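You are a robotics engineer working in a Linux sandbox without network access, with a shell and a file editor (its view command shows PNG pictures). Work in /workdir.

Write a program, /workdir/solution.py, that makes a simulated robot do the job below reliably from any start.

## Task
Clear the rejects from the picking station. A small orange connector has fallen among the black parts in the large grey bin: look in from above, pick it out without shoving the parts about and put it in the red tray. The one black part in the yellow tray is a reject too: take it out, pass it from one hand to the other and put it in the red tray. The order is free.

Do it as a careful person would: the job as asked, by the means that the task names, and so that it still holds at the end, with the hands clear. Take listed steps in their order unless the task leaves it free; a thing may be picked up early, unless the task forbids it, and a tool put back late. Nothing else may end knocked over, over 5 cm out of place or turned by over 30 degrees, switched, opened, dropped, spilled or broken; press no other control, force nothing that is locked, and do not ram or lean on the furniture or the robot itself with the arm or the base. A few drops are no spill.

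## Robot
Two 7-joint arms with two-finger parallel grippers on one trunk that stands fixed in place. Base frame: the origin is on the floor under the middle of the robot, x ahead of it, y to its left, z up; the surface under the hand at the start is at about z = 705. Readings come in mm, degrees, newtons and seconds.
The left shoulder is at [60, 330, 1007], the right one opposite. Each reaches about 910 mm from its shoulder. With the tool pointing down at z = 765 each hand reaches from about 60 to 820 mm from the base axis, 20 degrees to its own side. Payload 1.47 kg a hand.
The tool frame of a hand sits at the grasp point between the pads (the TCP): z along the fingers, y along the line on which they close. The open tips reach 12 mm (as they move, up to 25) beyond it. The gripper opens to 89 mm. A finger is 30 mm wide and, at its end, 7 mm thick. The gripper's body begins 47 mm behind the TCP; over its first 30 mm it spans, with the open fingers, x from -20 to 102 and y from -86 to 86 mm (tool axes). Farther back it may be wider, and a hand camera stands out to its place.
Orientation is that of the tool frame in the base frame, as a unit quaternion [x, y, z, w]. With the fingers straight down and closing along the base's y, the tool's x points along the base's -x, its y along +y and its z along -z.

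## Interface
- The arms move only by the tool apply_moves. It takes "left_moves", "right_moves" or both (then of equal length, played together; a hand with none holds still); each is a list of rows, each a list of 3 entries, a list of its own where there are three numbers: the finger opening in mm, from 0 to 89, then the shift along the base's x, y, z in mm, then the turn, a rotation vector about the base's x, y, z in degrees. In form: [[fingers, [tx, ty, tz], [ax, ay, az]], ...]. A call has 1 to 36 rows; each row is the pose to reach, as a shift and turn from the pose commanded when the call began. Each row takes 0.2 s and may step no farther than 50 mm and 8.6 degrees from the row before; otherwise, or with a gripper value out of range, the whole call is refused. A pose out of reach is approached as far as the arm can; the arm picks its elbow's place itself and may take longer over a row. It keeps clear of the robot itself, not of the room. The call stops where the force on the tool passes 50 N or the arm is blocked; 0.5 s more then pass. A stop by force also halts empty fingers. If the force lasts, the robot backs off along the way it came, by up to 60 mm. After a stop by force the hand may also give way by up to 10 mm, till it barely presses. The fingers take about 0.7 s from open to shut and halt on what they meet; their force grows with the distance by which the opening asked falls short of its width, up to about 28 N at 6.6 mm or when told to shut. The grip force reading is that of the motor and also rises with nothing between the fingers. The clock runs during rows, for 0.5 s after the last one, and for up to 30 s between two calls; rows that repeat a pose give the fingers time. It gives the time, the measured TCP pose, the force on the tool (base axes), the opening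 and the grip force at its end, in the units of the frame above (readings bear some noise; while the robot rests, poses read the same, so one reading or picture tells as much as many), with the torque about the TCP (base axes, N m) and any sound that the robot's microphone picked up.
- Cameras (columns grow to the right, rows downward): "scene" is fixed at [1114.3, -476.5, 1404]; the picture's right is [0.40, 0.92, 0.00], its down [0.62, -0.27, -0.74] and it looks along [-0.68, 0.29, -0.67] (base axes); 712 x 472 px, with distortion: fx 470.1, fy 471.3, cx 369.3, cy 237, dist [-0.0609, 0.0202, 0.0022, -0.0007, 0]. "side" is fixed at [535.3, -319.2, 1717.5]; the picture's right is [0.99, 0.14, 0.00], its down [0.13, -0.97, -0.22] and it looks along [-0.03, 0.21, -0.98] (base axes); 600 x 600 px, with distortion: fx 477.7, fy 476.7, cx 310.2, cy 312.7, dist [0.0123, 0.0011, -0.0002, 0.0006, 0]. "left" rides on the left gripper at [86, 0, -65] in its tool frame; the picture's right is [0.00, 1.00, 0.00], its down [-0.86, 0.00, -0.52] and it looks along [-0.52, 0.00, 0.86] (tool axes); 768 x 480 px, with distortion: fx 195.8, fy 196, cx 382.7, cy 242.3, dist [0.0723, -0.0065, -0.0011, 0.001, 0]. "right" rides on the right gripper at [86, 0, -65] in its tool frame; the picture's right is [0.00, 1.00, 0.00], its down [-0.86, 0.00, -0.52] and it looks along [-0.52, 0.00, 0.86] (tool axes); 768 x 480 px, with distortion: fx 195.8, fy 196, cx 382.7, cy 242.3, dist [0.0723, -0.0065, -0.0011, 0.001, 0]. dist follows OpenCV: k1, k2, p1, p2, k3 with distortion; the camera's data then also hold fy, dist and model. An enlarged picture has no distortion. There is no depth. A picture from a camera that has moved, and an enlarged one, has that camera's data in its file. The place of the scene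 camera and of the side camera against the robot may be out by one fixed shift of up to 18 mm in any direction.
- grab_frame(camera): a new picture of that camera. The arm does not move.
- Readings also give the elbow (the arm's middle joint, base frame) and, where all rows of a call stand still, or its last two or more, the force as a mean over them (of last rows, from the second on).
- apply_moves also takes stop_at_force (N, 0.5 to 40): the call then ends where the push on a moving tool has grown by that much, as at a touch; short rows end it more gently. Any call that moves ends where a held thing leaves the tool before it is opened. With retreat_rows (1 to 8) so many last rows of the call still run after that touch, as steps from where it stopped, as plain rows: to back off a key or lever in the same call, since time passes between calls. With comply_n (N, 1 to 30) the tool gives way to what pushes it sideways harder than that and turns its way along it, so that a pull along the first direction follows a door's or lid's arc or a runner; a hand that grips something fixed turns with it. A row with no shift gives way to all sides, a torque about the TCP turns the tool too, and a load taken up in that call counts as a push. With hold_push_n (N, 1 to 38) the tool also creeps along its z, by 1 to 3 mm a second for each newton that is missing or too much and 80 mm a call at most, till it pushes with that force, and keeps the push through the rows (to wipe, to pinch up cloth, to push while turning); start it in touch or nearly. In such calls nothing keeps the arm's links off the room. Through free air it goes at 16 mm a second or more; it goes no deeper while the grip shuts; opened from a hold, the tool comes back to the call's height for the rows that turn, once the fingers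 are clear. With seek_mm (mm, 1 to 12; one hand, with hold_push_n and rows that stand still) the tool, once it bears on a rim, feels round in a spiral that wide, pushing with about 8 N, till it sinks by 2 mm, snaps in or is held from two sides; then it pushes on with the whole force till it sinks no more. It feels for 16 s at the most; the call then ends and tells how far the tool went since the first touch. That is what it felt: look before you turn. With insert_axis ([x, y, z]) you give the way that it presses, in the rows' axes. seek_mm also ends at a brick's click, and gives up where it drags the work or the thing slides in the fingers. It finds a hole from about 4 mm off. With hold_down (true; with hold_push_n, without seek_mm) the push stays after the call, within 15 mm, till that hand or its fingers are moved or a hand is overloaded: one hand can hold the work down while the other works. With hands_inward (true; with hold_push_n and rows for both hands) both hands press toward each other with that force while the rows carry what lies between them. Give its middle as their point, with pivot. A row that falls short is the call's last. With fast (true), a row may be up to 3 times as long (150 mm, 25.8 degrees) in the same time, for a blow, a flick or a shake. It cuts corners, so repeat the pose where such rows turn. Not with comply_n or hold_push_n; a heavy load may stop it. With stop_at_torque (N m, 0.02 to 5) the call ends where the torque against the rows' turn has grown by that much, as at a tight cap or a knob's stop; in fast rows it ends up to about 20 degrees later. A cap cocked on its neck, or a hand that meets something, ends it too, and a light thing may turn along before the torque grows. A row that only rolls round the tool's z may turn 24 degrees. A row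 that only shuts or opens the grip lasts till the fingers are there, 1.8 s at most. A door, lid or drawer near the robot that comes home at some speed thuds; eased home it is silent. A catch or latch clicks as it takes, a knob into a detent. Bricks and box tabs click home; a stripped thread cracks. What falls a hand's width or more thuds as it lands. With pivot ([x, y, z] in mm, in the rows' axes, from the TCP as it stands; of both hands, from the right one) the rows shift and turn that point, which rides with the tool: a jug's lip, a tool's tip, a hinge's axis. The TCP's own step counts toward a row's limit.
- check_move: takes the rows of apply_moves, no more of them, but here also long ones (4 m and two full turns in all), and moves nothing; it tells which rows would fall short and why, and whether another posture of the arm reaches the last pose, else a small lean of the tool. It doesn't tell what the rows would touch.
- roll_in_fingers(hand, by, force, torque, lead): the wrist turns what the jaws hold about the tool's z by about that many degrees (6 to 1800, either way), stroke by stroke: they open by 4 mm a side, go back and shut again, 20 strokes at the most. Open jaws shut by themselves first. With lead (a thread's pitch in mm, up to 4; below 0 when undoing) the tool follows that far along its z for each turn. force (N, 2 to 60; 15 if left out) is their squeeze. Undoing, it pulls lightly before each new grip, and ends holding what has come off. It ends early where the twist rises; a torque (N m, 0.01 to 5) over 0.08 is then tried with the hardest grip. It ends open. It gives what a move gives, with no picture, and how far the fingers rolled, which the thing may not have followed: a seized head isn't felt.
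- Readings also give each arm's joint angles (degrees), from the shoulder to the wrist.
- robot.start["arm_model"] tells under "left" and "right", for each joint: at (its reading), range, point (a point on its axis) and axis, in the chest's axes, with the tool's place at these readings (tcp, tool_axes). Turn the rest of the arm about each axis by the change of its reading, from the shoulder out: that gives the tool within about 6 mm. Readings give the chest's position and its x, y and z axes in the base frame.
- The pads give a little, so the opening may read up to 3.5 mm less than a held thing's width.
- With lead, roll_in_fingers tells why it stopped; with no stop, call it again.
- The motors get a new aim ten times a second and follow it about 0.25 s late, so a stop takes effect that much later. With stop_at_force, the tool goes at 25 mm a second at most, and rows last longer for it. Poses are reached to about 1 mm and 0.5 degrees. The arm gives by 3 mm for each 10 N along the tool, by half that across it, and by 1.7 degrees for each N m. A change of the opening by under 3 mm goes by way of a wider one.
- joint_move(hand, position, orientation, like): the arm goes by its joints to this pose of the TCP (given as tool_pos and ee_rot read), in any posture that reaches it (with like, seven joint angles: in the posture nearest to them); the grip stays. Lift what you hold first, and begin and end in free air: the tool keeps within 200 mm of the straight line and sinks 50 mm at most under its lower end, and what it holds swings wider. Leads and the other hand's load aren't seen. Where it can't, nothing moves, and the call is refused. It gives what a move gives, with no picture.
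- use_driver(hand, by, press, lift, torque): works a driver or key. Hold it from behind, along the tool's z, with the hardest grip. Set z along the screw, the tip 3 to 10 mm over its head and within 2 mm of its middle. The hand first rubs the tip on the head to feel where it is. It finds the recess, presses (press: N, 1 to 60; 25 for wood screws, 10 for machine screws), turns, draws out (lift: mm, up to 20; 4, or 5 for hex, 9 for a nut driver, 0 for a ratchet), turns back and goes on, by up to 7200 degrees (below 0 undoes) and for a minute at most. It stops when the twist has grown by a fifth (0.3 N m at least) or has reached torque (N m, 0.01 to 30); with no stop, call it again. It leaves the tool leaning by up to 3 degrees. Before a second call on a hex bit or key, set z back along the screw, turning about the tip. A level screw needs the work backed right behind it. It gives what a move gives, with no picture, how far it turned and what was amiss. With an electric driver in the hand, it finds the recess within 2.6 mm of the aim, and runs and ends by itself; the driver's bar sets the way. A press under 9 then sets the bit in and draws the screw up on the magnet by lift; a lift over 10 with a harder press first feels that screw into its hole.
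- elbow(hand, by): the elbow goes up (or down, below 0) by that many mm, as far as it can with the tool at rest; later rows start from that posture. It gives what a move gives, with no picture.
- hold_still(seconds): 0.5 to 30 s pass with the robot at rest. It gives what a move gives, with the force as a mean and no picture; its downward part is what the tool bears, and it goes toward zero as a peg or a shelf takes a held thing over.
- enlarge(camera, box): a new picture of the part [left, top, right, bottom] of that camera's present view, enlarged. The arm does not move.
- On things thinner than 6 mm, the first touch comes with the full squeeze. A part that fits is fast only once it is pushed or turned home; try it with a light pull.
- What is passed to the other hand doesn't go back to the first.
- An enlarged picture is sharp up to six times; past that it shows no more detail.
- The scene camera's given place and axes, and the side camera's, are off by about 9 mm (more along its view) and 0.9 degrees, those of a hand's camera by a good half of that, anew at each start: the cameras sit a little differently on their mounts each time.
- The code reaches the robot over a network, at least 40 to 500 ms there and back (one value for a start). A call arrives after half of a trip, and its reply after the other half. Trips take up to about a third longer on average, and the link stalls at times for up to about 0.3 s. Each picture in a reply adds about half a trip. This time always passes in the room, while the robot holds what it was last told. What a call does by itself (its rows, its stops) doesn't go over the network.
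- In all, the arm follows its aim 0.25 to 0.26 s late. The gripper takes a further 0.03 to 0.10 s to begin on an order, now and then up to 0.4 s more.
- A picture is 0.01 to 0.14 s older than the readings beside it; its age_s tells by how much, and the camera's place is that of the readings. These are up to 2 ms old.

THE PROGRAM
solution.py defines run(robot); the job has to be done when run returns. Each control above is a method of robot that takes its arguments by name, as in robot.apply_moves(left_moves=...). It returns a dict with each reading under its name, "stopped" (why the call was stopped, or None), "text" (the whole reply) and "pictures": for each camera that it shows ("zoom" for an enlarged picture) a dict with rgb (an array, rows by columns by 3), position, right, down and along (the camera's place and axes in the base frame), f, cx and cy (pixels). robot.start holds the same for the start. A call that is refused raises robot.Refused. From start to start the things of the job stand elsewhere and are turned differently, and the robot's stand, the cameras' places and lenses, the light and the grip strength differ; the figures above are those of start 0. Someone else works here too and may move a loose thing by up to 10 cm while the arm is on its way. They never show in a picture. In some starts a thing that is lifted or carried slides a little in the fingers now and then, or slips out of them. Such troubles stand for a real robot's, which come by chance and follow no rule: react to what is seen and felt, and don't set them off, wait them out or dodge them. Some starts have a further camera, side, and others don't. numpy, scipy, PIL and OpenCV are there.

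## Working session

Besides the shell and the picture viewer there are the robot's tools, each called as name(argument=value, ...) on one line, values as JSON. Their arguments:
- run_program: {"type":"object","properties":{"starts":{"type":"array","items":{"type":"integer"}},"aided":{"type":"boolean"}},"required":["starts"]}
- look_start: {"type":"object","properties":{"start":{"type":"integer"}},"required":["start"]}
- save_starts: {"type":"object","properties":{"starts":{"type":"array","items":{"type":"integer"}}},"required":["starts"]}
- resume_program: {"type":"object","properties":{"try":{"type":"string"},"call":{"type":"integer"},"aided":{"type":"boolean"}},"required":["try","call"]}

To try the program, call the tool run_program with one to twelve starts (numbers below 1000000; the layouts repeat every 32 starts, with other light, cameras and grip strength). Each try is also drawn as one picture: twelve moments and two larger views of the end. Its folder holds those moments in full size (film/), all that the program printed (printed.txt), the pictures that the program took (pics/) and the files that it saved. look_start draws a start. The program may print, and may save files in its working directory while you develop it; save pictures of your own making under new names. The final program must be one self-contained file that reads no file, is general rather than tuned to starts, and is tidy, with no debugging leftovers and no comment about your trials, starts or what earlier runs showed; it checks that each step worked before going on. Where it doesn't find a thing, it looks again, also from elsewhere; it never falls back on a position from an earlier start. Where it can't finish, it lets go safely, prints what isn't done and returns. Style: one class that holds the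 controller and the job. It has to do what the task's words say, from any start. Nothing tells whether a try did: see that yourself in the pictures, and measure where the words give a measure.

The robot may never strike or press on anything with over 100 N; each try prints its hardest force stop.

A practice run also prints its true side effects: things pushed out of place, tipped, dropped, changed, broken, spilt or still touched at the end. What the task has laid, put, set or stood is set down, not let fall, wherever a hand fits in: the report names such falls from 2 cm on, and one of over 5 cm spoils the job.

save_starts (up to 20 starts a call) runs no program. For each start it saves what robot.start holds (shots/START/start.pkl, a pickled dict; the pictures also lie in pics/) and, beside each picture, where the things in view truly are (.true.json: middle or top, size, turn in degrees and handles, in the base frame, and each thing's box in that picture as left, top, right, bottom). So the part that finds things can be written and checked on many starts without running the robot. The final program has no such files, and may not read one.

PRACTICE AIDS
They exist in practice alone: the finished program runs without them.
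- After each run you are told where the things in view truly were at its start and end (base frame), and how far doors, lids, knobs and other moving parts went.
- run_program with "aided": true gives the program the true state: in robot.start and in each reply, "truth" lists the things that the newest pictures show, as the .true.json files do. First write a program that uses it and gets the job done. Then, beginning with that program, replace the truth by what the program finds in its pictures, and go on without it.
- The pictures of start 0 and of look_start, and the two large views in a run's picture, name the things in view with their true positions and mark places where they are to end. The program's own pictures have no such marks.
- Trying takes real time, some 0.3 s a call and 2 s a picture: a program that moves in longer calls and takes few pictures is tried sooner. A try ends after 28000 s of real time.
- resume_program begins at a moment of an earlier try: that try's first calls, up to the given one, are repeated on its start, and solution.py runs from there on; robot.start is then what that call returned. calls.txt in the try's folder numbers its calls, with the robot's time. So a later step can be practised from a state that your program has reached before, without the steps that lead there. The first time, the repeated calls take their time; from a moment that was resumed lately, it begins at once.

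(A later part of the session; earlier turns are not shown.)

```bash
cd /workdir; wc core.py; sed -n 1,330p core.py
```

```text
  984  6070 53162 core.py
"""Clear the rejects from the picking station.

Lengths are in mm, angles in degrees, forces in N. Poses are 4 x 4 matrices in the base frame.
"""
import itertools
from types import SimpleNamespace

import cv2
import numpy as np
from scipy.ndimage import map_coordinates
from scipy.optimize import least_squares, minimize
from scipy.spatial.transform import Rotation

X, Y, Z = np.eye(3)

# The robot.
OPEN, SHUT = 89.0, 0.0
CAMERA_PLACE = np.array([86.0, 0.0, -65.0])
CAMERA_AXES = np.array([[0, 1, 0], [-0.856, 0, -0.5171], [-0.5171, 0, 0.856]])
UPPER_ARM, FOREARM, WRIST_OFFSET, WRIST_TO_TCP = 297.7, 351.2, 76.0, 247.0
MAX_REACH, MAX_ROLL = 643.0, 145.0

# Sizes of the things at the station.
TABLE = 705.0
TRAY_HALF, TRAY_HEIGHT, TRAY_WALL, TRAY_FLOOR = 80.0, 35.0, 3.5, 4.0
BIN_HALF, BIN_LENGTH, BIN_HEIGHT = 273.0, 600.0, 240.0
CONNECTOR_WIDTH, FLANGE_WIDTH, RIB_WIDTH = 30.0, 60.0, 6.0
HUES = {"red": (-15, 7.5), "connector": (7.5, 29), "yellow": (31, 66), "blue": (-160, -115)}

# Where each hand waits, and the side that its camera is on there.
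PARK = {"left": ((380, 200, 1020), (0.5, -1, 0)), "right": ((380, -460, 1020), (1, 0, 0))}
OTHER = {"left": "right", "right": "left"}
HOVER = 55.0
ROUNDS = 14


class RejectClearer:
    """The controller and the job. A step that goes wrong raises RuntimeError and is tried anew."""

    def __init__(self, robot):
        self.robot = robot
        self.state = dict(robot.start)
        self.opening = {"left": OPEN, "right": OPEN}
        self.mount = {"left": np.zeros(3), "right": np.zeros(3)}
        self.held = {"left": None, "right": None}
        self.shapes = {kind: self.shape(kind) for kind in ("part", *HUES)}
        self.bin = None
        self.trays = {}
        self.last_seen = {}
        self.failed_grasps = []
        self.passed = False

    def note(self, *a):
        pass

    # ---------------------------------------------------------------- geometry

    @staticmethod
    def unit(vector):
        return vector / max(np.linalg.norm(vector), 1e-9)

    @staticmethod
    def pose(place=(0, 0, 0), turn=(0, 0, 0)):
        """The pose with this origin and rotation vector."""
        pose = np.eye(4)
        pose[:3, :3] = Rotation.from_rotvec(np.array(turn, float), degrees=True).as_matrix()
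        pose[:3, 3] = place
        return pose

    def aimed(self, place, along, camera_side):
        """The tool pose whose fingers point along one direction, with the camera toward another."""
        pose, along = self.pose(place), self.unit(np.array(along, float))
        across = self.unit(np.cross(along, camera_side))
        pose[:3, :3] = np.c_[np.cross(across, along), across, along]
        return pose

    @staticmethod
    def apply(pose, points):
        return np.asarray(points, float) @ pose[:3, :3].T + pose[:3, 3]

    @staticmethod
    def gap(a, b):
        """The distance and the angle between two poses."""
        turn = Rotation.from_matrix(a[:3, :3].T @ b[:3, :3]).magnitude()
        return np.linalg.norm(a[:3, 3] - b[:3, 3]), np.degrees(turn)

    @staticmethod
    def grid(*axes):
        return np.array(list(itertools.product(*axes)), float)

    def shape(self, kind):
        """Points whose convex hull is the thing.

        The origin is the middle of the connector's orange body (x along it), of the part's flange
        (z toward its rib) or of a tray's underside.
        """
        def ring(radius, height, count):
            angles = np.linspace(0, 2 * np.pi, count, endpoint=False)
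            return np.c_[radius * np.cos(angles), radius * np.sin(angles), np.full(count, height)]

        if kind == "part":
            return np.r_[ring(29.5, 3.5, 32), ring(30.3, 0, 32), ring(29.5, -3.5, 32),
                         ring(21, -26, 24), self.grid((-23, 23), (-3, 3), (14,))]
        if kind == "connector":
            ball = [self.unit(v) for v in self.grid(*[(-1, 0, 1)] * 3) if v.any()]
            corners = self.grid((-25, 25), (-10, 10), (-10, 10))
            return (corners[:, None] + 5 * np.array(ball)).reshape(-1, 3)
        long, short = (100 if kind == "blue" else TRAY_HALF) - 10, TRAY_HALF - 10
        corners = self.grid((-long, long), (-short, short), (0, TRAY_HEIGHT))
        return (corners[:, None] + ring(10, 0, 16)).reshape(-1, 3)

    def bulk(self, kind):
        """Balls (x, y, z, radius) round the thing; the connector's dark end may be on either side."""
        if kind == "part":
            return np.pad(self.shapes[kind][::2], ((0, 0), (0, 1)), constant_values=1)
        return self.grid(np.linspace(-50, 50, 9), (-10, 10), (-10, 10), (5,))

    # ---------------------------------------------------------------- reach and clearance

    @staticmethod
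    def tip(opening):
        """How far the finger tips reach beyond the TCP."""
        return float(np.interp(opening, (0, 30, 45, 60, 75, 89), (25, 24.3, 23, 20.7, 17, 12)))

    def posture(self, hand, tool):
        """The elbow-up arm at a tool pose: its stretch, wrist roll (joint 7), elbow and wrist."""
        model = self.robot.start["arm_model"][hand]
        shoulder = np.add(model["point"][0], self.robot.start["chest position"])
        along, hub = tool[:3, 2], self.apply(tool, -WRIST_TO_TCP * Z)
        forearm = hub - shoulder - 300 * Z
        for _ in range(4):
            outward = self.unit(forearm - along * (forearm @ along))
            wrist = hub - WRIST_OFFSET * outward
            stretch, line = np.linalg.norm(wrist - shoulder), self.unit(wrist - shoulder)
            foot = (stretch ** 2 + UPPER_ARM ** 2 - FOREARM ** 2) / (2 * stretch)
            up = self.unit(Z - line * line[2])
            elbow = shoulder + foot * line + np.sqrt(max(UPPER_ARM ** 2 - foot ** 2, 0)) * up
            forearm = wrist - elbow - 77.5 * up
        roll = np.degrees(np.arctan2(np.cross(outward, tool[:3, 0]) @ along, outward @ tool[:3, 0]))
        return SimpleNamespace(stretch=stretch, roll=roll, elbow=elbow, wrist=wrist)

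    def hand_balls(self, hand, opening):
        """Balls (x, y, z, radius) in the tool frame that cover the hand and what it holds."""
        tip, half = self.tip(opening), opening / 2
        side = np.r_[self.grid((-11.5, 0, 11.5), (half + 3.5,), tip - np.arange(3.5, 40, 8), (3.5,)),
                     self.grid((0,), (half + 6,), (tip - 20, tip - 30), (6,)),
                     [[0, half + 12, tip - 54, 16], [0, half + 27, -60, 16], [0, 58, -85, 16],
                      [0, 25, -68, 22], [0, 15, -100, 36]]]
        middle = [[0, 0, -68, 22], [-42, 0, -92, 24], [-42, 0, -118, 24], [92, 0, -76, 28],
                  [65, 0, -115, 15], *([0, 0, -depth, 43] for depth in (140, 180, 220, 255))]
        balls = np.r_[side, side * [1, -1, 1, 1], middle]
        if self.held[hand]:
            load = self.bulk(self.held[hand].kind)
            balls = np.r_[balls, np.c_[self.apply(self.held[hand].pose, load[:, :3]), load[:, 3]]]
        return balls

    def obstacles(self):
        """Boxes (base-to-box transform, low corner, high corner): bin, frame posts, tray walls."""
        boxes = []
        if self.bin is not None:
            top, half, inverse = BIN_HEIGHT + 6, BIN_HALF, np.linalg.inv(self.bin)
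            boxes += [(inverse, low, high) for low, high in (
                ((-14, -half - 18, 0), (28, half + 18, top)),
                ((0, half - 32, 0), (BIN_LENGTH, half + 18, top)),
                ((0, -half - 18, 0), (BIN_LENGTH, 32 - half, top)),
                ((-142, half + 88, 0), (-42, half + 200, 1500)),
                ((-218, half + 92, 0), (0, half + 500, 80)),
                ((70, -half - 230, 0), (400, -half - 105, 1500)))]
        for colour, tray in self.trays.items():
            outer, inverse = self.shapes[colour].max(0), np.linalg.inv(tray)
            for axis, sign in itertools.product((0, 1), (-1, 1)):
                low, high = outer * [-1, -1, 0], outer.copy()
                low[axis], high[axis] = sorted(sign * (outer[axis] - np.array([0, TRAY_WALL])))
                boxes.append((inverse, low, high))
        return boxes

    def clearance(self, hand, tools, opening, litter=()):
        """The least room that the hand, its load and the forearm have at these tool poses."""
        local, balls = self.hand_balls(hand, opening), []
        for tool in tools:
            arm = self.posture(hand, tool)
            if arm.stretch > MAX_REACH:
                return MAX_REACH - arm.stretch - 50
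            balls += [np.c_[self.apply(tool, local[:, :3]), local[:, 3]],
                      np.c_[np.linspace(arm.wrist, arm.elbow, 6), np.full(6, 50)]]
        centres, radii = np.concatenate(balls)[:, :3], np.concatenate(balls)[:, 3]
        room = (centres[:, 2] - radii - TABLE)[radii > 14].min()
        for inverse, low, high in self.obstacles():
            inside = self.apply(inverse, centres)
            beyond = np.maximum(low - inside, inside - high)
            distance = np.linalg.norm(np.maximum(beyond, 0), axis=1) + np.minimum(beyond.max(1), 0)
            room = min(room, (distance - radii).min())
        if len(litter):
            room = min(room, (np.linalg.norm(centres[:, None] - litter, axis=2) - radii[:, None]).min())
        return room

    def strain(self, hand, tool):
        """A cost for poses near the arm's limits."""
        arm = self.posture(hand, tool)
        return (abs(arm.roll) / 40 + max(abs(arm.roll) - MAX_ROLL, 0) * 10
                + max(arm.stretch - MAX_REACH + 12, 0) / 2)

    def in_bin(self, point):
        x, y, _ = self.apply(np.linalg.inv(self.bin), point)
        return 0 < x < BIN_LENGTH and abs(y) < BIN_HALF

    def tray_under(self, point):
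        """The colour of the tray that a point lies in or over, or None."""
        for colour, tray in self.trays.items():
            if np.all(np.abs(self.apply(np.linalg.inv(tray), point)[:2]) < self.shapes[colour].max(0)[:2]):
                return colour
        return None

    # ---------------------------------------------------------------- motion

    def call(self, control, **arguments):
        try:
            reply = getattr(self.robot, control)(**arguments)
        except self.robot.Refused as refusal:
            raise RuntimeError(f"{control} was refused: {refusal}") from refusal
        self.state.update(reply)
        return reply

    def tool(self, hand):
        turn = Rotation.from_quat(self.state[hand + "_ee_rot"]).as_rotvec(degrees=True)
        return self.pose(self.state[hand + "_tool_pos"], turn)

    def width(self, hand):
        return self.state[hand + "_grip_width"]

    def path(self, hand, start, goal, step):
        """Poses from start to goal, eased at both ends, rolling the wrist the way that it can go."""
        axis = np.cross(start[:3, 2], goal[:3, 2])
        swing = self.unit(axis) * np.degrees(np.arctan2(np.linalg.norm(axis), start[:3, 2] @ goal[:3, 2]))
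        rest = (self.pose(turn=swing) @ start)[:3, :3].T @ goal[:3, :3]
        roll = np.degrees(np.arctan2(rest[1, 0], rest[0, 0]))
        wanted = self.posture(hand, goal).roll - self.posture(hand, start).roll
        if np.allclose(start, self.tool(hand)):
            wanted = self.posture(hand, goal).roll - self.wrist_roll(hand)
        roll += 360 * round((wanted - roll) / 360)
        shift = goal[:3, 3] - start[:3, 3]
        count = max(np.linalg.norm(shift) / step, np.hypot(roll, np.linalg.norm(swing)) / 8, 1)
        speeds = np.r_[0.3, 0.7, np.ones(max(int(np.ceil(count)) - 2, 0)), 0.7, 0.3]
        poses = []
        for share in np.cumsum(speeds) / speeds.sum():
            pose = self.pose(turn=swing * share) @ start @ self.pose(turn=roll * share * Z)
            pose[:3, 3] = start[:3, 3] + shift * share
            poses.append(pose)
        return poses

    def wrist_roll(self, hand):
        """The reading of joint 7, counted about the tool's z."""
        model = self.robot.start["arm_model"][hand]
        return self.state[hand + "_joint angles"][6] * np.sign(np.dot(model["axis"][6], model["tool_axes"][2]))

    def rows(self, hand, origin, poses):
        turns = [Rotation.from_matrix(pose[:3, :3] @ origin[:3, :3].T) for pose in poses]
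        return {hand + "_moves": [[self.opening[hand], (pose - origin)[:3, 3].tolist(),
                                   turn.as_rotvec(degrees=True).tolist()] for pose, turn in zip(poses, turns)]}

    def move(self, hand, goal, step=35.0, touch=None):
        """Go straight to a pose. With touch, stop at that force and tell whether it came."""
        origin = self.tool(hand)
        poses = self.path(hand, origin, goal, step) + [goal] * 2
        options = {"stop_at_force": touch} if touch else {}
        while poses:
            count = 36 if self.gap(origin, goal)[1] < 10 else 20
            leg, poses = poses[:count], poses[count:]
            stopped = self.call("apply_moves", **self.rows(hand, origin, leg), **options)["stopped"]
            self.check_loads()
            if stopped and touch:
                return True
            if stopped:
                raise RuntimeError(f"the {hand} arm was stopped: {stopped}")
            origin = leg[-1]
        distance, angle = self.gap(self.tool(hand), goal)
        if distance > 8 or angle > 4:
            raise RuntimeError(f"the {hand} hand fell short by {distance:.0f} mm and {angle:.0f} degrees")
        return False

    def grip(self, hand, opening):
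        self.opening[hand] = float(np.clip(opening, SHUT, OPEN))
        self.call("apply_moves", **self.rows(hand, np.eye(4), [np.eye(4)] * 3))
        return self.width(hand)

    def check_loads(self):
        for hand, load in self.held.items():
            if load is None:
                continue
            self.last_seen[load.kind] = (self.tool(hand) @ load.pose)[:3, 3]
            if self.width(hand) < load.width / 2:
                self.held[hand] = None
                raise RuntimeError(f"the {load.kind} slipped out of the {hand} hand")

    def over_bin(self, point, sideways=0.0):
        """A tool pose above the rim from which the hand camera looks straight down near the point."""
        x, y, _ = self.apply(np.linalg.inv(self.bin), point)
        place = [np.clip(x - 75, 40, 90), np.clip(y + sideways, 90 - BIN_HALF, BIN_HALF - 90), BIN_HEIGHT + 65]
        return self.bin @ self.aimed(place, [0.5, 0, -0.866], X)

    def travel(self, hand, goal):
        """Go to a pose by the shortest of a few routes that keeps clear of the bin and the posts."""
        start, opening = self.tool(hand), self.width(hand)

        def ways_out(tool):
            place = tool[:3, 3]
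            if self.in_bin(place):
                return [[], [self.over_bin(place)]]
            raised = self.pose(max(TABLE + BIN_HEIGHT + 75 - place[2], 0) * Z) @ tool
            back = self.pose(min(self.bin[0, 3] - 300 - place[0], 0) * X)
            return [[], [self.pose(HOVER * Z) @ tool], [back @ self.pose(20 * Z) @ tool], [raised], [back @ raised]]

        routes = [[start, *out, *back, goal] for out in ways_out(start) for back in ways_out(goal)]
        routes.sort(key=lambda route: sum(self.gap(a, b)[0] + 30 for a, b in zip(route, route[1:])))
        rooms = [self.clearance(hand, [pose for a, b in zip(route, route[1:]) for pose in self.path(hand, a, b, 20)],
                                opening) for route in routes]
        if max(rooms) < min(5, self.clearance(hand, [start, goal], opening) - 2):
            raise RuntimeError(f"the {hand} hand has no clear way")
        for pose in next(route for route, room in zip(routes, rooms) if room >= min(20, max(rooms) - 2))[1:]:
            self.move(hand, pose)

    def park(self, hand):
        pose = self.aimed(PARK[hand][0], -Z, PARK[hand][1])
        if self.gap(self.tool(hand), pose)[0] > 10:
            self.travel(hand, pose)

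    # ---------------------------------------------------------------- pictures

    def develop(self, camera, picture):
        """A picture as a view: doubled in size, free of distortion and colour cast."""
```

```bash
cd /workdir; sed -n 330,660p core.py
```

```text
        """A picture as a view: doubled in size, free of distortion and colour cast."""
        rgb = picture["rgb"].astype(np.float32) / 255
        high, low = rgb.max(2), rgb.min(2)
        grey = rgb[(high > 0.2) & (high < 0.9) & (high - low < 0.3 * high)]
        if len(grey) > 1000:
            rgb /= np.median(grey / grey.mean(1, keepdims=True), axis=0)
        f, cx, cy = picture["f"], picture["cx"], picture["cy"]
        lens = np.array([[f, 0, cx], [0, picture.get("fy", f), cy], [0, 0, 1]])
        ideal = np.array([[2 * f, 0, 2 * cx], [0, 2 * f, 2 * cy], [0, 0, 1]])
        rows, columns = rgb.shape[:2]
        u, v = cv2.initUndistortRectifyMap(lens, np.array(picture.get("dist", np.zeros(5)), float), None,
                                           ideal, (2 * columns, 2 * rows), cv2.CV_32FC1)
        rgb = np.maximum(cv2.remap(rgb, u, v, cv2.INTER_CUBIC, borderMode=cv2.BORDER_REPLICATE), 0)
        hue, saturation, value = cv2.split(cv2.cvtColor(cv2.GaussianBlur(rgb, (0, 0), 1), cv2.COLOR_RGB2HSV))
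        view = SimpleNamespace(
            camera=camera, hue=(hue + 180) % 360 - 180, saturation=saturation, value=value,
            f=2 * f, centre=ideal[:2, 2], axes=np.array([picture[k] for k in ("right", "down", "along")], float),
            place=np.array(picture["position"], float),
            clear=((u > 1) & (u < columns - 2) & (v > 1) & (v < rows - 2)).astype(np.uint8))
        if camera in self.mount:
            view.tool = np.eye(4)
            view.tool[:3, :3] = view.axes.T @ CAMERA_AXES
            view.tool[:3, 3] = view.place - view.tool[:3, :3] @ CAMERA_PLACE
            view.place = view.place + self.mount[camera] @ view.axes
            self.mask_hand(view)
        return view

    def mask_hand(self, view):
        """Mark the pixels behind the camera's own fingers and what they hold as not clear."""
        half, tip = self.width(view.camera) / 2, self.tip(self.width(view.camera))
        pieces = [self.grid((-21, 21), (-55, 55), (-64, -45))]
        for sign in (-1, 1):
            pieces += [self.grid((-16, 16), sign * np.array([half - 1, half + 9]), (tip + 1, -40)),
                       self.grid((-10, 10), sign * np.array([half, half + 14]), (tip - 8, -40)),
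                       self.grid((-18, 18), sign * np.array([half - 3, half + 45]), (tip - 42, -64))]
        load = self.held[view.camera]
        if load:
            pieces.append(self.apply(load.pose, self.bulk(load.kind)[:, :3] * 1.3))
        for piece in pieces:
            cv2.fillConvexPoly(view.clear, self.outline(view, self.apply(view.tool, piece)), 0)

    def snap(self, camera):
        return self.call("grab_frame", camera=camera)["pictures"][camera]

    def look(self, camera):
        return self.develop(camera, self.snap(camera))

    @staticmethod
    def project(view, points):
        local = (points - view.place) @ view.axes.T
        return view.centre + view.f * local[..., :2] / np.maximum(local[..., 2:], 1)

    def outline(self, view, points):
        return cv2.convexHull(np.round(self.project(view, points)).astype(np.int32))

    @staticmethod
    def at_height(view, pixels, height):
        """Where the rays of these pixels meet a level plane."""
        pixels = np.atleast_2d(pixels)
        rays = np.c_[(pixels - view.centre) / view.f, np.ones(len(pixels))] @ view.axes
        return view.place + rays * ((height - view.place[2]) / np.minimum(rays[:, 2:], -1e-3))

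    @staticmethod
    def sample(image, pixels, outside=np.nan):
        return map_coordinates(image, [pixels[..., 1], pixels[..., 0]], order=1, cval=outside, output=float)

    def calibrate(self, hand, pictures):
        """Find how the hand camera sits on its mount from the outline of the open fingers."""
        edges = [((11, 44.5, 11.5), (-11, 44.5, 11.5), Z, 12), ((-14.5, 44.5, 7.5), (-14.5, 44.5, -24), -X, 16),
                 ((14.5, 51.5, 8.5), (14.5, 51.5, -24), Y, 16), ((14.5, 47, 11), (14.5, 50, 11), Z, 4)]
        self.mount[hand] = np.zeros(3)
        views = [self.develop(hand, picture) for picture in pictures]
        eye = SimpleNamespace(place=CAMERA_PLACE, axes=CAMERA_AXES, f=views[0].f, centre=views[0].centre)
        points, normals = [], []
        for (a, b, outward, count), mirror in itertools.product(edges, np.array([[1, 1, 1], [1, -1, 1]])):
            first, last, beside = self.project(eye, np.array([a, b, a + outward]) * mirror)
            normal = self.unit((last - first)[::-1] * [1, -1])
            points += list(np.linspace(a, b, count) * mirror)
            normals += [normal * np.sign(normal @ (beside - first))] * count
        points, normals = np.array(points), np.array(normals)
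        images = [np.log(view.value + 0.03) for view in views]

        def contrast(shifts, spread):
            pixels = self.project(eye, points - (shifts @ CAMERA_AXES)[..., None, :])
            steps = [self.sample(image, pixels + spread * normals, 0) - self.sample(image, pixels - spread * normals, 0)
                     for image in images]
            return np.tanh(2.5 * np.array(steps)).mean(axis=(0, -1))

        shifts = self.grid(range(-14, 15), range(-14, 15), range(-28, 29, 2))
        best = shifts[contrast(shifts, 4).argmax()]
        result = minimize(lambda shift: -contrast(shift, 2), best, method="Nelder-Mead",
                          options={"initial_simplex": best + np.r_[[np.zeros(3)], np.eye(3)], "xatol": 0.05})
        self.note("mount", hand, result.x, -result.fun)
        self.mount[hand] = result.x
        return -result.fun > 0.3

    # ---------------------------------------------------------------- finding things

    def find_bin(self, view):
        """Fit the bright bands of the bin's rim to a view from above; give the score and the pose."""
        across, along = np.linspace(40 - BIN_HALF, BIN_HALF - 40, 24), np.linspace(25, 95, 8)
        pairs = [[self.grid((inward,), across, (BIN_HEIGHT,)) for inward in pair] for pair in ((0, -11), (0, 11))]
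        for side, pair in itertools.product((-1, 1), ((0, -11), (0, 15), (27, 15), (27, 40))):
            pairs.append([self.grid(along, (side * (BIN_HALF - inward),), (BIN_HEIGHT,)) for inward in pair])
        rim, image = np.concatenate(pairs, axis=1), np.where(view.clear, np.log(view.value + 0.03), np.nan)

        def contrast(places, yaw):
            points = self.apply(self.pose(turn=yaw * Z), rim)[:, None] + places[:, None]
            bright, dark = self.sample(image, self.project(view, points))
            return np.nan_to_num(np.tanh(3 * (bright - dark))).mean(1)

        places = self.grid(range(600, 800, 4), range(-520, -60, 4), (TABLE,))
        scores = {yaw: contrast(places, yaw) for yaw in range(-8, 9, 2)}
        yaw = max(scores, key=lambda key: scores[key].max())
        best = np.r_[places[scores[yaw].argmax(), :2], yaw]
        result = minimize(lambda x: -contrast(np.array([[*x[:2], TABLE]]), x[2])[0], best, method="Nelder-Mead",
                          options={"initial_simplex": best + np.r_[[np.zeros(3)], np.diag([3, 3, 1])], "xatol": 0.1})
        self.note("bin", result.x, -result.fun)
        return -result.fun, self.pose([*result.x[:2], TABLE], result.x[2] * Z)

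    def colour_mask(self, view, kind):
        if kind != "part":
            low, high = HUES[kind]
            return (view.hue > low) & (view.hue < high) & (view.saturation > 0.36) & (view.value > 0.12)
        grey = (view.saturation < 0.3) & (view.clear > 0)
        mask = (view.value < 0.6 * np.median(view.value[grey])) & ((view.saturation < 0.45) | (view.value < 0.08))
        for colour in ("yellow", "red"):
            for blob in self.blobs(view, self.colour_mask(view, colour), 4000):
                inside = cv2.fillConvexPoly(np.zeros_like(view.clear), cv2.convexHull(blob), 1)
                mask |= (cv2.erode(inside, np.ones((7, 7))) > 0) & (view.saturation < 0.3)
        return mask

    @staticmethod
    def blobs(view, mask, least_area):
        """The outlines of the mask's patches, largest first."""
        mask = cv2.morphologyEx(mask.astype(np.uint8) & view.clear, cv2.MORPH_OPEN, np.ones((3, 3)))
        outlines = cv2.findContours(mask, cv2.RETR_EXTERNAL, cv2.CHAIN_APPROX_NONE)[0]
        return sorted((o for o in outlines if cv2.contourArea(o) > least_area), key=cv2.contourArea, reverse=True)

    def rim_pixels(self, view, blob):
        """The pixels of a patch's outline that lie on its convex hull and touch nothing that may hide it."""
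        pixels = blob[::max(len(blob) // 150, 1), 0].astype(float)
        on_hull = self.beyond(cv2.convexHull(blob)[:, 0].astype(float), pixels) > -2
        free = self.sample(cv2.erode(view.clear, np.ones((9, 9))), pixels, 0) > 0.5
        return pixels[on_hull & free]

    @staticmethod
    def sides(corners, pixels):
        """The outward normals of the corners' convex hull, and how far each pixel lies beyond each side."""
        hull = corners[cv2.convexHull(corners.astype(np.float32), returnPoints=False)[:, 0]]
        normals = (np.roll(hull, -1, axis=0) - hull)[:, ::-1] * [1, -1]
        normals /= np.maximum(np.linalg.norm(normals, axis=1, keepdims=True), 1e-9)
        return normals, pixels @ normals.T - (hull * normals).sum(1)

    def beyond(self, corners, pixels):
        return self.sides(corners, pixels)[1].max(1)

    def sharpen(self, view, pixels):
        """Move an outline in to where the colour is half as strong as just inside; it bleeds into dark ground."""
        normals, distances = self.sides(pixels, pixels)
        inward, depths = -normals[distances.argmax(1)], np.arange(-2, 14, 0.25)
        colour = self.sample(view.saturation * view.value, pixels[:, None] + depths[:, None] * inward[:, None], 0)
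        risen = (colour[:, :-20] >= 0.5 * colour[:, 20:]) & (colour[:, 20:] > 0.25 * colour.max())
        return pixels + depths[risen.argmax(1), None] * inward

    def misfit(self, kind, pose, sightings):
        """The distances in mm between the outlines seen and those of the thing at this pose."""
        points = self.apply(pose, self.shapes[kind])
        return np.concatenate([(self.beyond(self.project(view, points), pixels) + 0.5)
                               * ((pose[:3, 3] - view.place) @ view.axes[2]) / view.f for view, pixels in sightings])

    def fit(self, kind, guess, sightings, slack):
        """Fit a pose to outlines. slack is the expected error of the guess: shift, then turn."""
        def moved(change):
            pose = self.pose(turn=change[3:]) @ guess
            pose[:3, 3] = guess[:3, 3] + change[:3]
            return pose

        slack, change = np.array(slack, float), np.zeros(6)
        for scale in (3.0, 0.7):
            def residuals(x):
                errors = self.misfit(kind, moved(x * slack), sightings)
                return np.r_[np.sign(errors) * scale * np.sqrt(np.log1p((errors / scale) ** 2)), 2 * x]
            change = least_squares(residuals, change, max_nfev=25).x
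        pose = moved(change * slack)
        return pose, np.minimum(np.abs(self.misfit(kind, pose, sightings)), 5).mean()

    def find_tray(self, colour, view):
        """Update the tray's pose from a view; tell whether it was seen well enough."""
        for blob in self.blobs(view, self.colour_mask(view, colour), 1500)[:3]:
            flat = self.at_height(view, blob[:, 0], TABLE + 0.7 * TRAY_HEIGHT)[:, :2].astype(np.float32)
            middle, size, yaw = cv2.minAreaRect(flat)
            pixels = self.rim_pixels(view, blob)
            if min(size) < 90 or max(size) > 280 or len(pixels) < 40:
                continue
            guess = self.pose([*middle, TABLE], (yaw + 90 * (size[1] > size[0])) * Z)
            pose, error = self.fit(colour, guess, [(view, pixels)], (40, 40, 0.3, 0.01, 0.01, 30))
            self.note("tray", colour, pose[:3, 3], np.degrees(np.arctan2(pose[1, 0], pose[0, 0])) % 90, error)
            if error < 2.2:
                self.trays[colour] = pose
                return True
        return False

    def tray_in_place(self, colour, view):
        """Tell whether as much of the tray as a close view shows agrees with its known pose."""
        blobs = self.blobs(view, self.colour_mask(view, colour), 1500)
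        pixels = self.rim_pixels(view, blobs[0]) if blobs else ()
        if len(pixels) < 10:
            return bool(blobs)
        error = np.percentile(np.abs(self.misfit(colour, self.trays[colour], [(view, pixels)])), 65)
        self.note("tray check", colour, error)
        return error < 11

    def candidates(self, kind, view, near, radius):
        """Places and outlines of patches that may be the thing, within a radius of a point, nearest first.

        Black parts in the bin or in the blue tray are never the reject.
        """
        least, most = {"connector": (600, 6000), "part": (1100, 9000)}[kind]
        found = []
        for blob in self.blobs(view, self.colour_mask(view, kind), 200):
            in_bin = self.in_bin(self.at_height(view, blob[:, 0].mean(0), TABLE + BIN_HEIGHT)[0]) or self.in_bin(
                self.at_height(view, blob[:, 0].mean(0), TABLE + 100)[0])
            height = TABLE + (100 if in_bin else 25)
            middle, size, _ = cv2.minAreaRect(self.at_height(view, blob[:, 0], height)[:, :2].astype(np.float32))
            place, pixels = np.array([*middle, height]), self.rim_pixels(view, blob)
            if kind == "part" and (in_bin or self.tray_under(place) == "blue"):
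                continue
            if np.linalg.norm(middle - near[:2]) < radius and least < size[0] * size[1] < most and len(pixels) > 20:
                found.append((place, self.sharpen(view, pixels) if kind == "connector" else pixels))
        return sorted(found, key=lambda item: np.linalg.norm((item[0] - near)[:2]))

    def estimate(self, kind, sightings):
        """The pose of the connector or the part from its outlines in two or more views."""
        matrix, vector = np.zeros((3, 3)), np.zeros(3)
        for view, pixels in sightings:
            ray = self.unit(self.at_height(view, cv2.minAreaRect(pixels.astype(np.float32))[0], 0)[0] - view.place)
            matrix += np.eye(3) - np.outer(ray, ray)
            vector += (np.eye(3) - np.outer(ray, ray)) @ view.place
        middle = np.linalg.solve(matrix, vector)
        if kind == "connector":
            flat = self.at_height(*sightings[-1], middle[2])[:, :2].astype(np.float32)
            _, size, yaw = cv2.minAreaRect(flat)
            heading = self.pose(middle, (yaw + 90 * (size[1] > size[0])) * Z)
            guesses = [heading @ self.pose(turn=turn) for turn in ((0, 0, 0), (35, 0, 0), (0, 40, 0), (0, -40, 0))]
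        else:
            guesses = [self.pose(middle, yaw * Z) @ self.pose(turn=tilt * X)
                       for tilt, yaws in ((0, (0, 90)), (70, range(0, 360, 60)), (160, range(0, 360, 90))) for yaw in yaws]
        fits = []
        for guess in guesses:
            fits.append(self.fit(kind, guess, sightings, (30, 30, 30, 40, 40, 40)))
            if fits[-1][1] < 0.3:
                break
        return min(fits, key=lambda item: item[1])

    def viewpoints(self, hand, point, height, offsets=(0,)):
        """Clear tool poses side by side from which the hand camera has a point in plain view."""
        if self.in_bin(point):
            return [self.over_bin(point, 2 * offset) for offset in offsets]
        homeward = self.unit((PARK[hand][0] - point) * [1, 1, 0])
        shifts = [0 * X, -40 * X, -80 * X, -130 * X, 60 * homeward, 130 * homeward]
        options = []
        for yaw, shift in itertools.product(range(-180, 180, 30), shifts):
            frame = self.pose([*point[:2], TABLE + height - 65] + shift, yaw * Z)
            tools = [frame @ self.aimed([-50, offset, 0], -Z, X) for offset in offsets]
            options.append((max(30 - self.clearance(hand, tools, OPEN), 0) + self.strain(hand, tools[0])
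                            + np.linalg.norm(shift) / 15 + self.gap(tools[0], self.tool(hand))[1] / 25, tools))
        return min(options, key=lambda item: item[0])[1]

    def look_from(self, hand, tool):
        self.travel(hand, tool)
        if not self.held[hand] and self.opening[hand] != OPEN:
            self.grip(hand, OPEN)
        return self.look(hand)

    def search_places(self):
        """Points that cover the table in front of the bin."""
        return list(self.apply(self.bin, self.grid((-300, -150), (0, 220, -220), (25,))))

    def see_tray(self, hand, colour):
        """Look at a tray where it was, else all over the table, and give the view of it."""
        known = [self.trays[colour][:3, 3]] if colour in self.trays else []
        for place in known + self.search_places():
            tool = self.viewpoints(hand, place, 260)[0]
            if self.clearance(hand, [tool], OPEN) < 10:
                continue
            view = self.look_from(hand, tool)
            if not self.find_tray(colour, view):
                continue
            if np.linalg.norm((self.trays[colour][:3, 3] - place)[:2]) > 60:
                view = self.look_from(hand, self.viewpoints(hand, self.trays[colour][:3, 3], 260)[0])
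                self.find_tray(colour, view)
            return view
        raise RuntimeError(f"the {colour} tray was not found")

    def measure(self, hand, kind, near):
        """The thing near a point, from three views: its pose and outlines, or None if it is not there."""
        sightings, tools = [], self.viewpoints(hand, near, 210, (-50, 50, 0))
        if self.clearance(hand, tools, OPEN) < 10:
            return None
        for tool in tools:
            view = self.look_from(hand, tool)
            found = self.candidates(kind, view, near, 130)
            sightings += [(view, pixels) for _, pixels in found[:1]]
        if len(sightings) < 2:
            return None
        for colour in self.trays:
            if np.linalg.norm((self.trays[colour][:3, 3] - near)[:2]) < 170:
                self.find_tray(colour, sightings[-1][0])
        pose, error = self.estimate(kind, sightings)
        self.note("located", kind, pose[:3, 3], pose[:3, 0], pose[:3, 2], error)
        if error > 1.3 or pose[2, 3] < TABLE:
            return None
        self.last_seen[kind] = pose[:3, 3]
        return SimpleNamespace(kind=kind, pose=pose, sightings=sightings)

    def locate(self, hand, kind):
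        """Measure the thing where it was last seen, or else search the bin and the table for it."""
        near, tried = self.last_seen[kind], []
        places = sorted(self.search_places() + [self.apply(self.bin, [150, 0, 100])] * (kind == "connector"),
                        key=lambda place: np.linalg.norm((place - near)[:2]))
        thing = self.measure(hand, kind, near)
        for place in [near] + places:
            if thing:
                break
            tool = self.viewpoints(hand, place, 330)[0]
            if self.clearance(hand, [tool], OPEN) < 10:
                continue
            for spot, _ in self.candidates(kind, self.look_from(hand, tool), place, 330):
                if not thing and all(np.linalg.norm(spot - other) > 40 for other in tried):
                    tried.append(spot)
```

```bash
cd /workdir; sed -n 660,990p core.py
```

```text
                    tried.append(spot)
                    thing = self.measure(hand, kind, spot)
        if not thing:
            raise RuntimeError(f"the {kind} was not found")
        return thing

    def litter(self, view, colour):
        """Points of whatever lies in a tray."""
        x, y = self.shapes[colour].max(0)[:2] - 8
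        points = self.apply(self.trays[colour], self.grid(np.arange(-x, x + 1, 4), np.arange(-y, y + 1, 4), (22,)))
        low, high = HUES[colour]
        bare = (view.hue > low) & (view.hue < high) & (view.saturation > 0.25) & (view.value > 0.05)
        other = cv2.morphologyEx((~bare).astype(np.uint8) & view.clear, cv2.MORPH_OPEN, np.ones((11, 11)))
        points = points[self.sample(other, self.project(view, points), 0) > 0.5]
        return np.concatenate([points + rise * Z for rise in (-12, 0, 12)]) if len(points) > 20 else points[:0]

    def rib_direction(self, part):
        """The direction of an upright part's rib: the one along which the longest edges run."""
        patch = self.grid(np.linspace(-20, 20, 21), np.arange(-10, 10.1, 0.5), (9,))

        def edges(yaw):
            points = self.apply(self.pose(part.pose[:3, 3], yaw * Z), patch)
            shades = [self.sample(view.value, self.project(view, points), 0).reshape(21, -1) for view, _ in part.sightings]
            return np.abs(np.median(np.diff(np.sqrt(shades)), axis=1)).sum()

        return self.pose(turn=max(range(0, 180, 3), key=edges) * Z)[:3, 0]

    # ---------------------------------------------------------------- picking, passing, placing

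    def connector_grasps(self, connector):
        """Ways to grip the orange body across; toward its higher end it stands clearer of what lies round it."""
        middle, length = connector.pose[:3, 3], connector.pose[:3, 0]
        for outward, sideways in itertools.product((-12, 0, 10, 18, 22, 25, 28, 32, 38), range(-24, 25, 6)):
            along = self.unit(np.r_[np.tan(np.radians([outward, sideways])), -1])
            flank = min(connector.pose[:3, 1:3].T, key=lambda axis: abs(axis @ along))
            across, skew, slant = self.unit(flank - along * (flank @ along)), abs(flank @ along), abs(length @ along)
            for sign, shift in itertools.product((-1, 1), (-8, 0, 8)):
                depth = 9 - 12 * slant - self.tip(CONNECTOR_WIDTH)
                tool = self.aimed(middle + shift * length + depth * along, along, sign * np.cross(across, along))
                cost = 12 * skew + 14 * abs(across[2]) + 8 * slant + abs(shift) / 8 - 2 * shift * np.clip(length[2], -0.3, 0.3)
                yield tool, CONNECTOR_WIDTH + 22 * skew, (4.5,), cost

    def part_grasps(self, part):
        """Ways to grip the flange across, as nearly along the part's axis as may be, or else the rib."""
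        middle, axis = part.pose[:3, 3], part.pose[:3, 2]
        lying = abs(axis[2]) < 0.8
        if lying:
            headings = [np.degrees(np.arctan2(axis[1], axis[0])) + turn for turn in (-90, 90)]
        else:
            headings = range(-180, 180, 10)
        for heading, lean in itertools.product(headings, range(-50, 51, 10) if lying else (0,)):
            across = self.pose(turn=heading * Z)[:3, 0]
            along = self.pose(turn=lean * across)[:3, :3] @ -Z
            tool = self.aimed(middle + (17 - self.tip(FLANGE_WIDTH)) * along, along, np.cross(across, along))
            yield tool, FLANGE_WIDTH, (8, 5, 3), 12 * (1 - abs(axis @ along)) + 10 * abs(axis @ across)
        if axis[2] > 0.9 and self.tray_under(middle):
            rib = self.rib_direction(part)
            for sign in (-1, 1):
                yield self.aimed(middle + (3 + self.tip(RIB_WIDTH)) * Z, -Z, sign * rib), RIB_WIDTH, (8,), 15

    def plan_grasp(self, hand, thing):
        """The best grasp: the tool pose, the way in, the thing's width there and the opening on the way."""
        middle = thing.pose[:3, 3]
        colour = self.tray_under(middle)
        litter = self.litter(thing.sightings[-1][0], colour) if colour else np.zeros((0, 3))
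        own = self.apply(thing.pose, self.bulk(thing.kind)[:, :3])
        litter = litter[self.beyond(own[:, :2], litter[:, :2]) > 14]
        options = []
        for tool, width, margins, cost in (self.part_grasps if thing.kind == "part" else self.connector_grasps)(thing):
            way = -self.unit(Z - tool[:3, 1] * tool[2, 1])
            tips = self.apply(tool, self.grid((-15, 15), (-width / 2 - 7, width / 2 + 7), (self.tip(width),)))
            tool = self.pose(way * max(TABLE + TRAY_FLOOR * bool(colour) + 2 - tips[:, 2].min(), 0) / way[2]) @ tool
            cost += self.strain(hand, tool) + self.gap(tool, self.tool(hand))[1] / 60
            cost += 5 * sum(max(np.divide(self.gap(tool, other), (10, 12))) < 1 for other in self.failed_grasps)
            if options and cost > min(option.cost for option in options):
                continue
            shut = self.clearance(hand, [tool], width, litter)
            for margin in margins:
                tools = [self.pose(-back * way) @ tool for back in (0, 15, HOVER)]
                room = min(shut, self.clearance(hand, tools, width + 2 * margin, litter))
                options.append(SimpleNamespace(
                    tool=tool, way=way, width=width, opening=width + 2 * margin, room=room,
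                    cost=cost + 2 * max(6 - room, 0) + max(15 - room, 0) / 5 + 1.5 * (margins[0] - margin)))
        grasp = min(options, key=lambda option: option.cost)
        self.note("grasp", thing.kind, *(grasp.tool[:3, k] for k in (3, 0, 1, 2)), grasp.opening, grasp.cost, grasp.room)
        if grasp.room < -2:
            raise RuntimeError(f"the {hand} hand has no room to grip the {thing.kind}")
        return grasp

    def correction(self, hand, thing):
        """Look again from close by: check that the thing is still there, and give the shift across the view."""
        view, middle = self.look(hand), thing.pose[:3, 3]
        found = self.candidates(thing.kind, view, middle, 130)
        if not found:
            raise RuntimeError(f"the {thing.kind} is gone")
        close = [(view, found[0][1])]
        if np.median(np.abs(self.misfit(thing.kind, thing.pose, close))) > 4:
            self.last_seen[thing.kind] = found[0][0]
            raise RuntimeError(f"the {thing.kind} has moved")
        shift = self.fit(thing.kind, thing.pose, close, (4, 4, 4, 0.1, 0.1, 0.1))[0][:3, 3] - middle
        ray = self.unit(middle - view.place)
        self.note("correction", shift - ray * (shift @ ray), shift @ ray)
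        return self.pose(shift - ray * (shift @ ray))

    def take(self, hand, kind, pose, width):
        """Shut the fingers on a thing and check that it is between them."""
        felt = self.grip(hand, SHUT)
        self.note("gripped", kind, felt, self.state[hand + "_ft_force"])
        if not 0.55 * width < felt < width + 8:
            self.grip(hand, max(felt, width) + 10)
            self.move(hand, self.tool(hand) @ self.pose(-HOVER * Z), 10)
            raise RuntimeError(f"the {hand} hand missed the {kind}")
        self.held[hand] = SimpleNamespace(kind=kind, pose=np.linalg.inv(self.tool(hand)) @ pose, width=felt)

    def release(self, hand):
        """Open the fingers a little round the load and lift them clear."""
        self.held[hand] = None
        self.grip(hand, self.width(hand) + 12)
        self.move(hand, self.pose(70 * Z) @ self.tool(hand), 10)

    def pick(self, hand, kind):
        self.park(OTHER[hand])
        thing = self.locate(hand, kind)
        grasp = self.plan_grasp(hand, thing)
        self.opening[hand] = grasp.opening
        self.travel(hand, self.pose(-HOVER * grasp.way) @ grasp.tool)
        shift = self.correction(hand, thing)
        tool = shift @ grasp.tool
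        self.failed_grasps.append(tool)
        if (self.move(hand, self.pose(-36 * grasp.way) @ tool, 8, touch=4) or self.move(hand, tool, 3, touch=3)):
            short = self.gap(self.tool(hand), tool)[0]
            self.note("touch", short)
            self.move(hand, self.pose(-(HOVER if short > 9 else 2) * grasp.way) @ self.tool(hand), 10)
            if short > 9:
                raise RuntimeError(f"the fingers met something beside the {kind}")
        self.take(hand, kind, shift @ thing.pose, grasp.width)
        self.failed_grasps.pop()
        if grasp.width == RIB_WIDTH:
            self.draw_off_wall(hand)
        else:
            self.move(hand, self.pose(-HOVER * grasp.way) @ self.tool(hand), 10)

    def draw_off_wall(self, hand):
        """Move a part held by its rib toward the tray's middle, where the fingers fit round its flange."""
        start = self.tool(hand)
        inward = 35 * self.unit((self.trays[self.tray_under(start[:3, 3])] - start)[:3, 3] * [1, 1, 0])
        self.move(hand, self.pose(4 * Z) @ start)
        self.move(hand, self.pose(4 * Z + inward) @ start, 5, touch=4)
        self.move(hand, self.pose(-5 * Z) @ self.tool(hand), 2, touch=2.5)
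        self.release(hand)

    def plan_hand_over(self):
        """Poses of the giving and the taking hand: face to face, the fingers crossed round the flange."""
        load = self.held["left"]
        axis = load.pose[:3, 2] * np.sign(load.pose[2, 2])
        tilt = np.clip(np.degrees(np.arctan2(axis[0], axis[2])), -30, 30)
        facing = self.pose(load.pose[:3, 3], tilt * Y) @ self.aimed([0, 0, 0], -Z, Y)
        body = self.apply(np.linalg.inv(facing) @ load.pose, self.shapes["part"])[:, 1]
        facing = facing @ self.pose([0, (body.min() + body.max()) / 2, -4])
        options = []
        for x, share in itertools.product((390, 350, 430), (0, 0.5, 1)):
            giver = self.aimed([x, -40, TABLE + 160], -Y, [0.906, 0, -0.423]) @ self.pose(turn=-share * tilt * Y)
            taker = giver @ facing
            taker = taker @ self.pose(turn=180 * Z * (taker[2, 0] < 0))
            room = min(self.clearance("left", [giver, giver @ self.pose(-90 * Z)], OPEN),
                       self.clearance("right", [taker, taker @ self.pose(-80 * Z)], OPEN))
            options.append((max(20 - room, 0) + abs(x - 390) / 40 + abs(share - 0.5), giver, facing))
        return *min(options, key=lambda item: item[0])[1:], np.ptp(body)

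    def hand_over(self):
        """Pass the part from the left hand to the right."""
        giver, facing, width = self.plan_hand_over()
        self.travel("left", giver)
        taker = self.tool("left") @ facing
        taker = taker @ self.pose(turn=180 * Z * (taker[2, 0] < 0))
        self.opening["right"] = OPEN
        self.travel("right", taker @ self.pose(-80 * Z))
        try:
            if self.move("right", taker, 5, touch=5) and self.gap(self.tool("right"), taker)[0] > 6:
                raise RuntimeError("the right hand met something before it was round the part")
            self.take("right", "part", self.tool("left") @ self.held["left"].pose, width)
        except RuntimeError:
            self.move("right", taker @ self.pose(-80 * Z), 15)
            raise
        self.held["left"] = None
        self.grip("left", OPEN)
        self.passed = self.width("right") > width / 2
        self.move("left", giver @ self.pose(-90 * Z), 15)

    def plan_place(self, hand, colour, litter):
        """The tool pose that sets the load on a tray's floor with the most room round it, and that room."""
        load, tray = self.held[hand], self.trays[colour]
        level = self.aimed([0, 0, 0], -Z, X)
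        if load.kind == "connector":
            length = load.pose[:3, 0] * np.sign(load.pose[0, 0])
            level = level @ self.pose(turn=np.clip(np.degrees(np.arcsin(length[2])), -40, 40) * Y)
        half = load.width / 2 + 7
        body = self.apply(level @ load.pose, self.shapes[load.kind])
        tips = self.apply(level, self.grid((-15, 15), (-half, half), (self.tip(load.width),)))
        foot = np.r_[(body.min(0) + body.max(0))[:2] / 2, min(body[:, 2].min(), tips[:, 2].min())]
        spots = self.grid(*[(-35, -30, -20, 0, 20, 30, 35)] * 2)
        if colour == "red" and not len(litter):
            spots = spots[np.abs(spots).max(1) >= 35]
        options = []
        for yaw in range(0, 360, 45):
            for spot in spots:
                tool = tray @ self.pose([*spot, TRAY_FLOOR], yaw * Z) @ self.pose(-foot) @ level
                room = self.clearance(hand, [tool], load.width + 12, litter)
                options.append((self.strain(hand, tool) + 2 * max(8 - room, 0) + max(18 - room, 0) / 2
                                + self.gap(tool, self.tool(hand))[1] / 60, tool, room))
        cost, tool, room = min(options, key=lambda item: item[0])
        self.note("place", load.kind, tool[:3, 3], tool[:3, 0], tool[:3, 2], cost, room, len(litter))
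        if room < -4:
            raise RuntimeError(f"there is no room in the {colour} tray")
        return tool, room

    def place(self, hand, colour):
        """Lower the load into a tray till it bears on the floor; a load that has slid gets there early."""
        self.park(OTHER[hand])
        tool, room = self.plan_place(hand, colour, self.litter(self.see_tray(hand, colour), colour))
        hover = self.pose((HOVER + 10) * Z) @ tool
        self.travel(hand, hover)
        if not self.tray_in_place(colour, self.look(hand)):
            raise RuntimeError(f"the {colour} tray has moved")
        if not self.move(hand, self.pose(30 * Z) @ tool, 5, touch=3):
            self.move(hand, self.pose(-8 * Z) @ tool, 2, touch=2.5)
        early = self.tool(hand)[2, 3] - tool[2, 3]
        self.note("set down", early, self.state[hand + "_ft_force"])
        if early > (29 if room > 7 else 15):
            self.move(hand, hover, 10)
            raise RuntimeError(f"the {hand} hand met something above the {colour} tray's floor")
        self.release(hand)

    def let_go(self):
        """Set down whatever is still held, by touch, right below the hand."""
        for hand in self.held:
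            if self.held[hand]:
                below = self.tool(hand)
                below[2, 3] = TABLE
                self.move(hand, below, 4, touch=3)
                self.release(hand)

    # ---------------------------------------------------------------- the job

    def survey(self):
        """Calibrate both hand cameras, and find the bin, the trays and about where the rejects lie."""
        pictures = {hand: [self.robot.start["pictures"][hand]] for hand in PARK}
        left = self.tool("left")
        for tool in (self.pose(min(380 - left[0, 3], 0) * X) @ left, self.aimed(PARK["left"][0], -Z, PARK["left"][1])):
            self.move("left", tool)
            pictures["left"].append(self.snap("left"))
        fits = []
        for y in (-320, -250, -390):
            for tool in (self.aimed([450, y, 1060], -Z, X), self.aimed([560, y, 1060], [0.5, 0, -0.866], X)):
                self.move("right", tool)
                pictures["right"].append(self.snap("right"))
            calibrated = [self.calibrate(hand, pictures[hand]) for hand in PARK]
            over_table, over_rim = (self.develop("right", picture) for picture in pictures["right"][-2:])
            fits.append(self.find_bin(over_rim))
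            if fits[-1][0] > 0.78 and all(calibrated):
                break
        score, pose = max(fits, key=lambda fit: fit[0])
        if score < 0.5:
            raise RuntimeError("the bin was not found")
        self.bin = pose
        views = [over_table] + [self.develop(hand, pictures[hand][0]) for hand in PARK]
        for colour in ("blue", "yellow", "red"):
            if not any(self.find_tray(colour, view) for view in views) and colour != "blue":
                self.see_tray("right", colour)
        self.last_seen["part"] = self.apply(self.trays["yellow"], 30 * Z)
        heap = self.apply(self.bin, [150, 0, 100])
        found = self.candidates("connector", over_rim, heap, BIN_HALF)
        self.last_seen["connector"] = found[0][0] if found else heap

    def in_red_tray(self, kinds):
        """Look into the red tray, and give those of the things that lie in it."""
        view, middle = self.see_tray("right", "red"), self.trays["red"][:3, 3]
        return [kind for kind in kinds
                if any(self.tray_under(place) == "red" for place, _ in self.candidates(kind, view, middle, 120))]

    def deliver(self, kind):
        self.place("right", "red")
        if not self.in_red_tray([kind]):
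            raise RuntimeError(f"the {kind} does not lie in the red tray")

    def clear(self, kind):
        """Bring a reject to the red tray. Each round takes the step that is due, also after trouble."""
        for _ in range(ROUNDS):
            if self.held["right"]:
                if self.attempt(self.deliver, kind):
                    return True
            elif self.held["left"]:
                if not self.attempt(self.hand_over) and self.held["left"]:
                    self.attempt(self.place, "left", "yellow")
            else:
                self.attempt(self.pick, "left" if kind == "part" and not self.passed else "right", kind)
        return False

    def attempt(self, step, *arguments, times=1):
        """Try a step till it works, so many times at the most, and tell whether it did."""
        for _ in range(times):
            try:
                step(*arguments)
                return True
            except RuntimeError as trouble:
                print(f"Trouble: {trouble}.")
        return False

    def run(self):
        left_over = ["connector", "part"]
        if self.attempt(self.survey, times=2):
            for kind in list(left_over):
                if self.clear(kind):
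                    left_over.remove(kind)
                self.attempt(self.let_go, times=2)
            for hand in PARK:
                self.attempt(self.park, hand, times=2)
        for kind in left_over:
            print(f"Not done: the {kind} has not been set down in the red tray.")
        if not left_over:
            print("Both rejects lie in the red tray.")


def run(robot):
    RejectClearer(robot).run()
```

```bash
cd /workdir; cat dev/tail.py dev/lg.py dev/ed.py dev/build.sh; cat dev/tr.py
```

```text
# ---- development wrapper
import pickle as _pk, traceback as _tb, time as _tm
np.set_printoptions(precision=2, suppress=True, linewidth=200)
class _Rec:
    def __init__(s, r):
        s.r = r; s.start = r.start; s.Refused = r.Refused; s.log = [('start', {}, r.start)]; s.lines = []
    def __getattr__(s, name):
        def f(**kw):
            out = getattr(s.r, name)(**kw); s.log.append((name, kw, out))
            if out.get('stopped'): s.say('STOP', out['stopped'])
            return out
        return f
    def say(s, *a):
        t = [e[2]['time'] for e in s.log if 'time' in e[2]][-1]
        s.lines.append(f'[{len(s.log)-1} {t:.0f}s] ' + ' '.join(f'{x:.2f}' if isinstance(x, float) else str(x) for x in a))
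def run(robot):
    rec = _Rec(robot); job = RejectClearer(rec); job.note = rec.say
    globals()['print'] = lambda *a: rec.say('PRINT', *a)
    try: job.run()
    except Exception: rec.say(_tb.format_exc()[-900:])
    del globals()['print']
    for e in rec.log:
        for p in e[2].get('pictures', {}).values(): p['png'] = cv2.imencode('.png', p.pop('rgb'))[1]
    _pk.dump(rec.log, open('log.pkl', 'wb')); open('notes.txt', 'w').write('\n'.join(rec.lines) + '\n')
    print([l.replace("PRINT ","")[:90] for l in rec.lines if "PRINT" in l or "Trace" in l][-5:], 'cpu', round(_tm.process_time()))
import pickle, cv2, numpy as np, sys
sys.path.insert(0,'/workdir')
np.set_printoptions(precision=2, suppress=True, linewidth=200)
def load(run):
    log=pickle.load(open(f'/workdir/runs/{run}/log.pkl','rb'))
    for e in log:
        for p in e[2].get('pictures',{}).values():
            if 'png' in p: p['rgb']=cv2.imdecode(p['png'],1)
    return log
class Fake:
    class Refused(Exception): pass
    def __init__(s,log): s.log=log; s.start=log[0][2]; s.i=0
    def __getattr__(s,name):
        def f(**kw):
            s.i+=1
            n,k,o=s.log[s.i]
            assert n==name,(s.i,n,name)
            return o
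        return f
class Ed:
    def __init__(s): s.s=open('/workdir/core.py').read()
    def rep(s,a,b):
        assert s.s.count(a)==1,(s.s.count(a),a)
        s.s=s.s.replace(a,b)
    def between(s,a,b,new):
        i=s.s.index(a); j=s.s.index(b,i) if b else len(s.s)
        s.s=s.s[:i]+new+s.s[j:]
    def save(s): open('/workdir/core.py','w').write(s.s)
cd /workdir; cat core.py dev/tail.py > solution.py; python3 -c "import solution"
import sys; sys.path.insert(0,'/workdir/dev')
from lg import *
run,hand,name,a,b=sys.argv[1:6]
log=pickle.load(open(f'/workdir/runs/{run}/log.pkl','rb'))
for i in range(int(a),min(int(b)+1,len(log))):
    n,k,o=log[i]
    t=[t for t in o.get('truth',[]) if name in t['name']]
    t=t[0] if t else {}
    if n=='grab_frame': print(i,'pic',k['camera'],t.get('centre'),t.get('tilt'),t.get('foot_top_z')); continue
    print(i,round(o['time'],1),len(k.get(hand+'_moves',[])),k.get('stop_at_force'),o.get(hand+'_tool_pos'),o.get(hand+'_ft_force'),o.get(hand+'_moment'),o.get(hand+'_grip_width'),o.get(hand+'_grasp_force'),'|',t.get('centre'),t.get('tilt'),t.get('foot_top_z'),(o.get('stopped') or '')[:60],o.get('sound',''))
```

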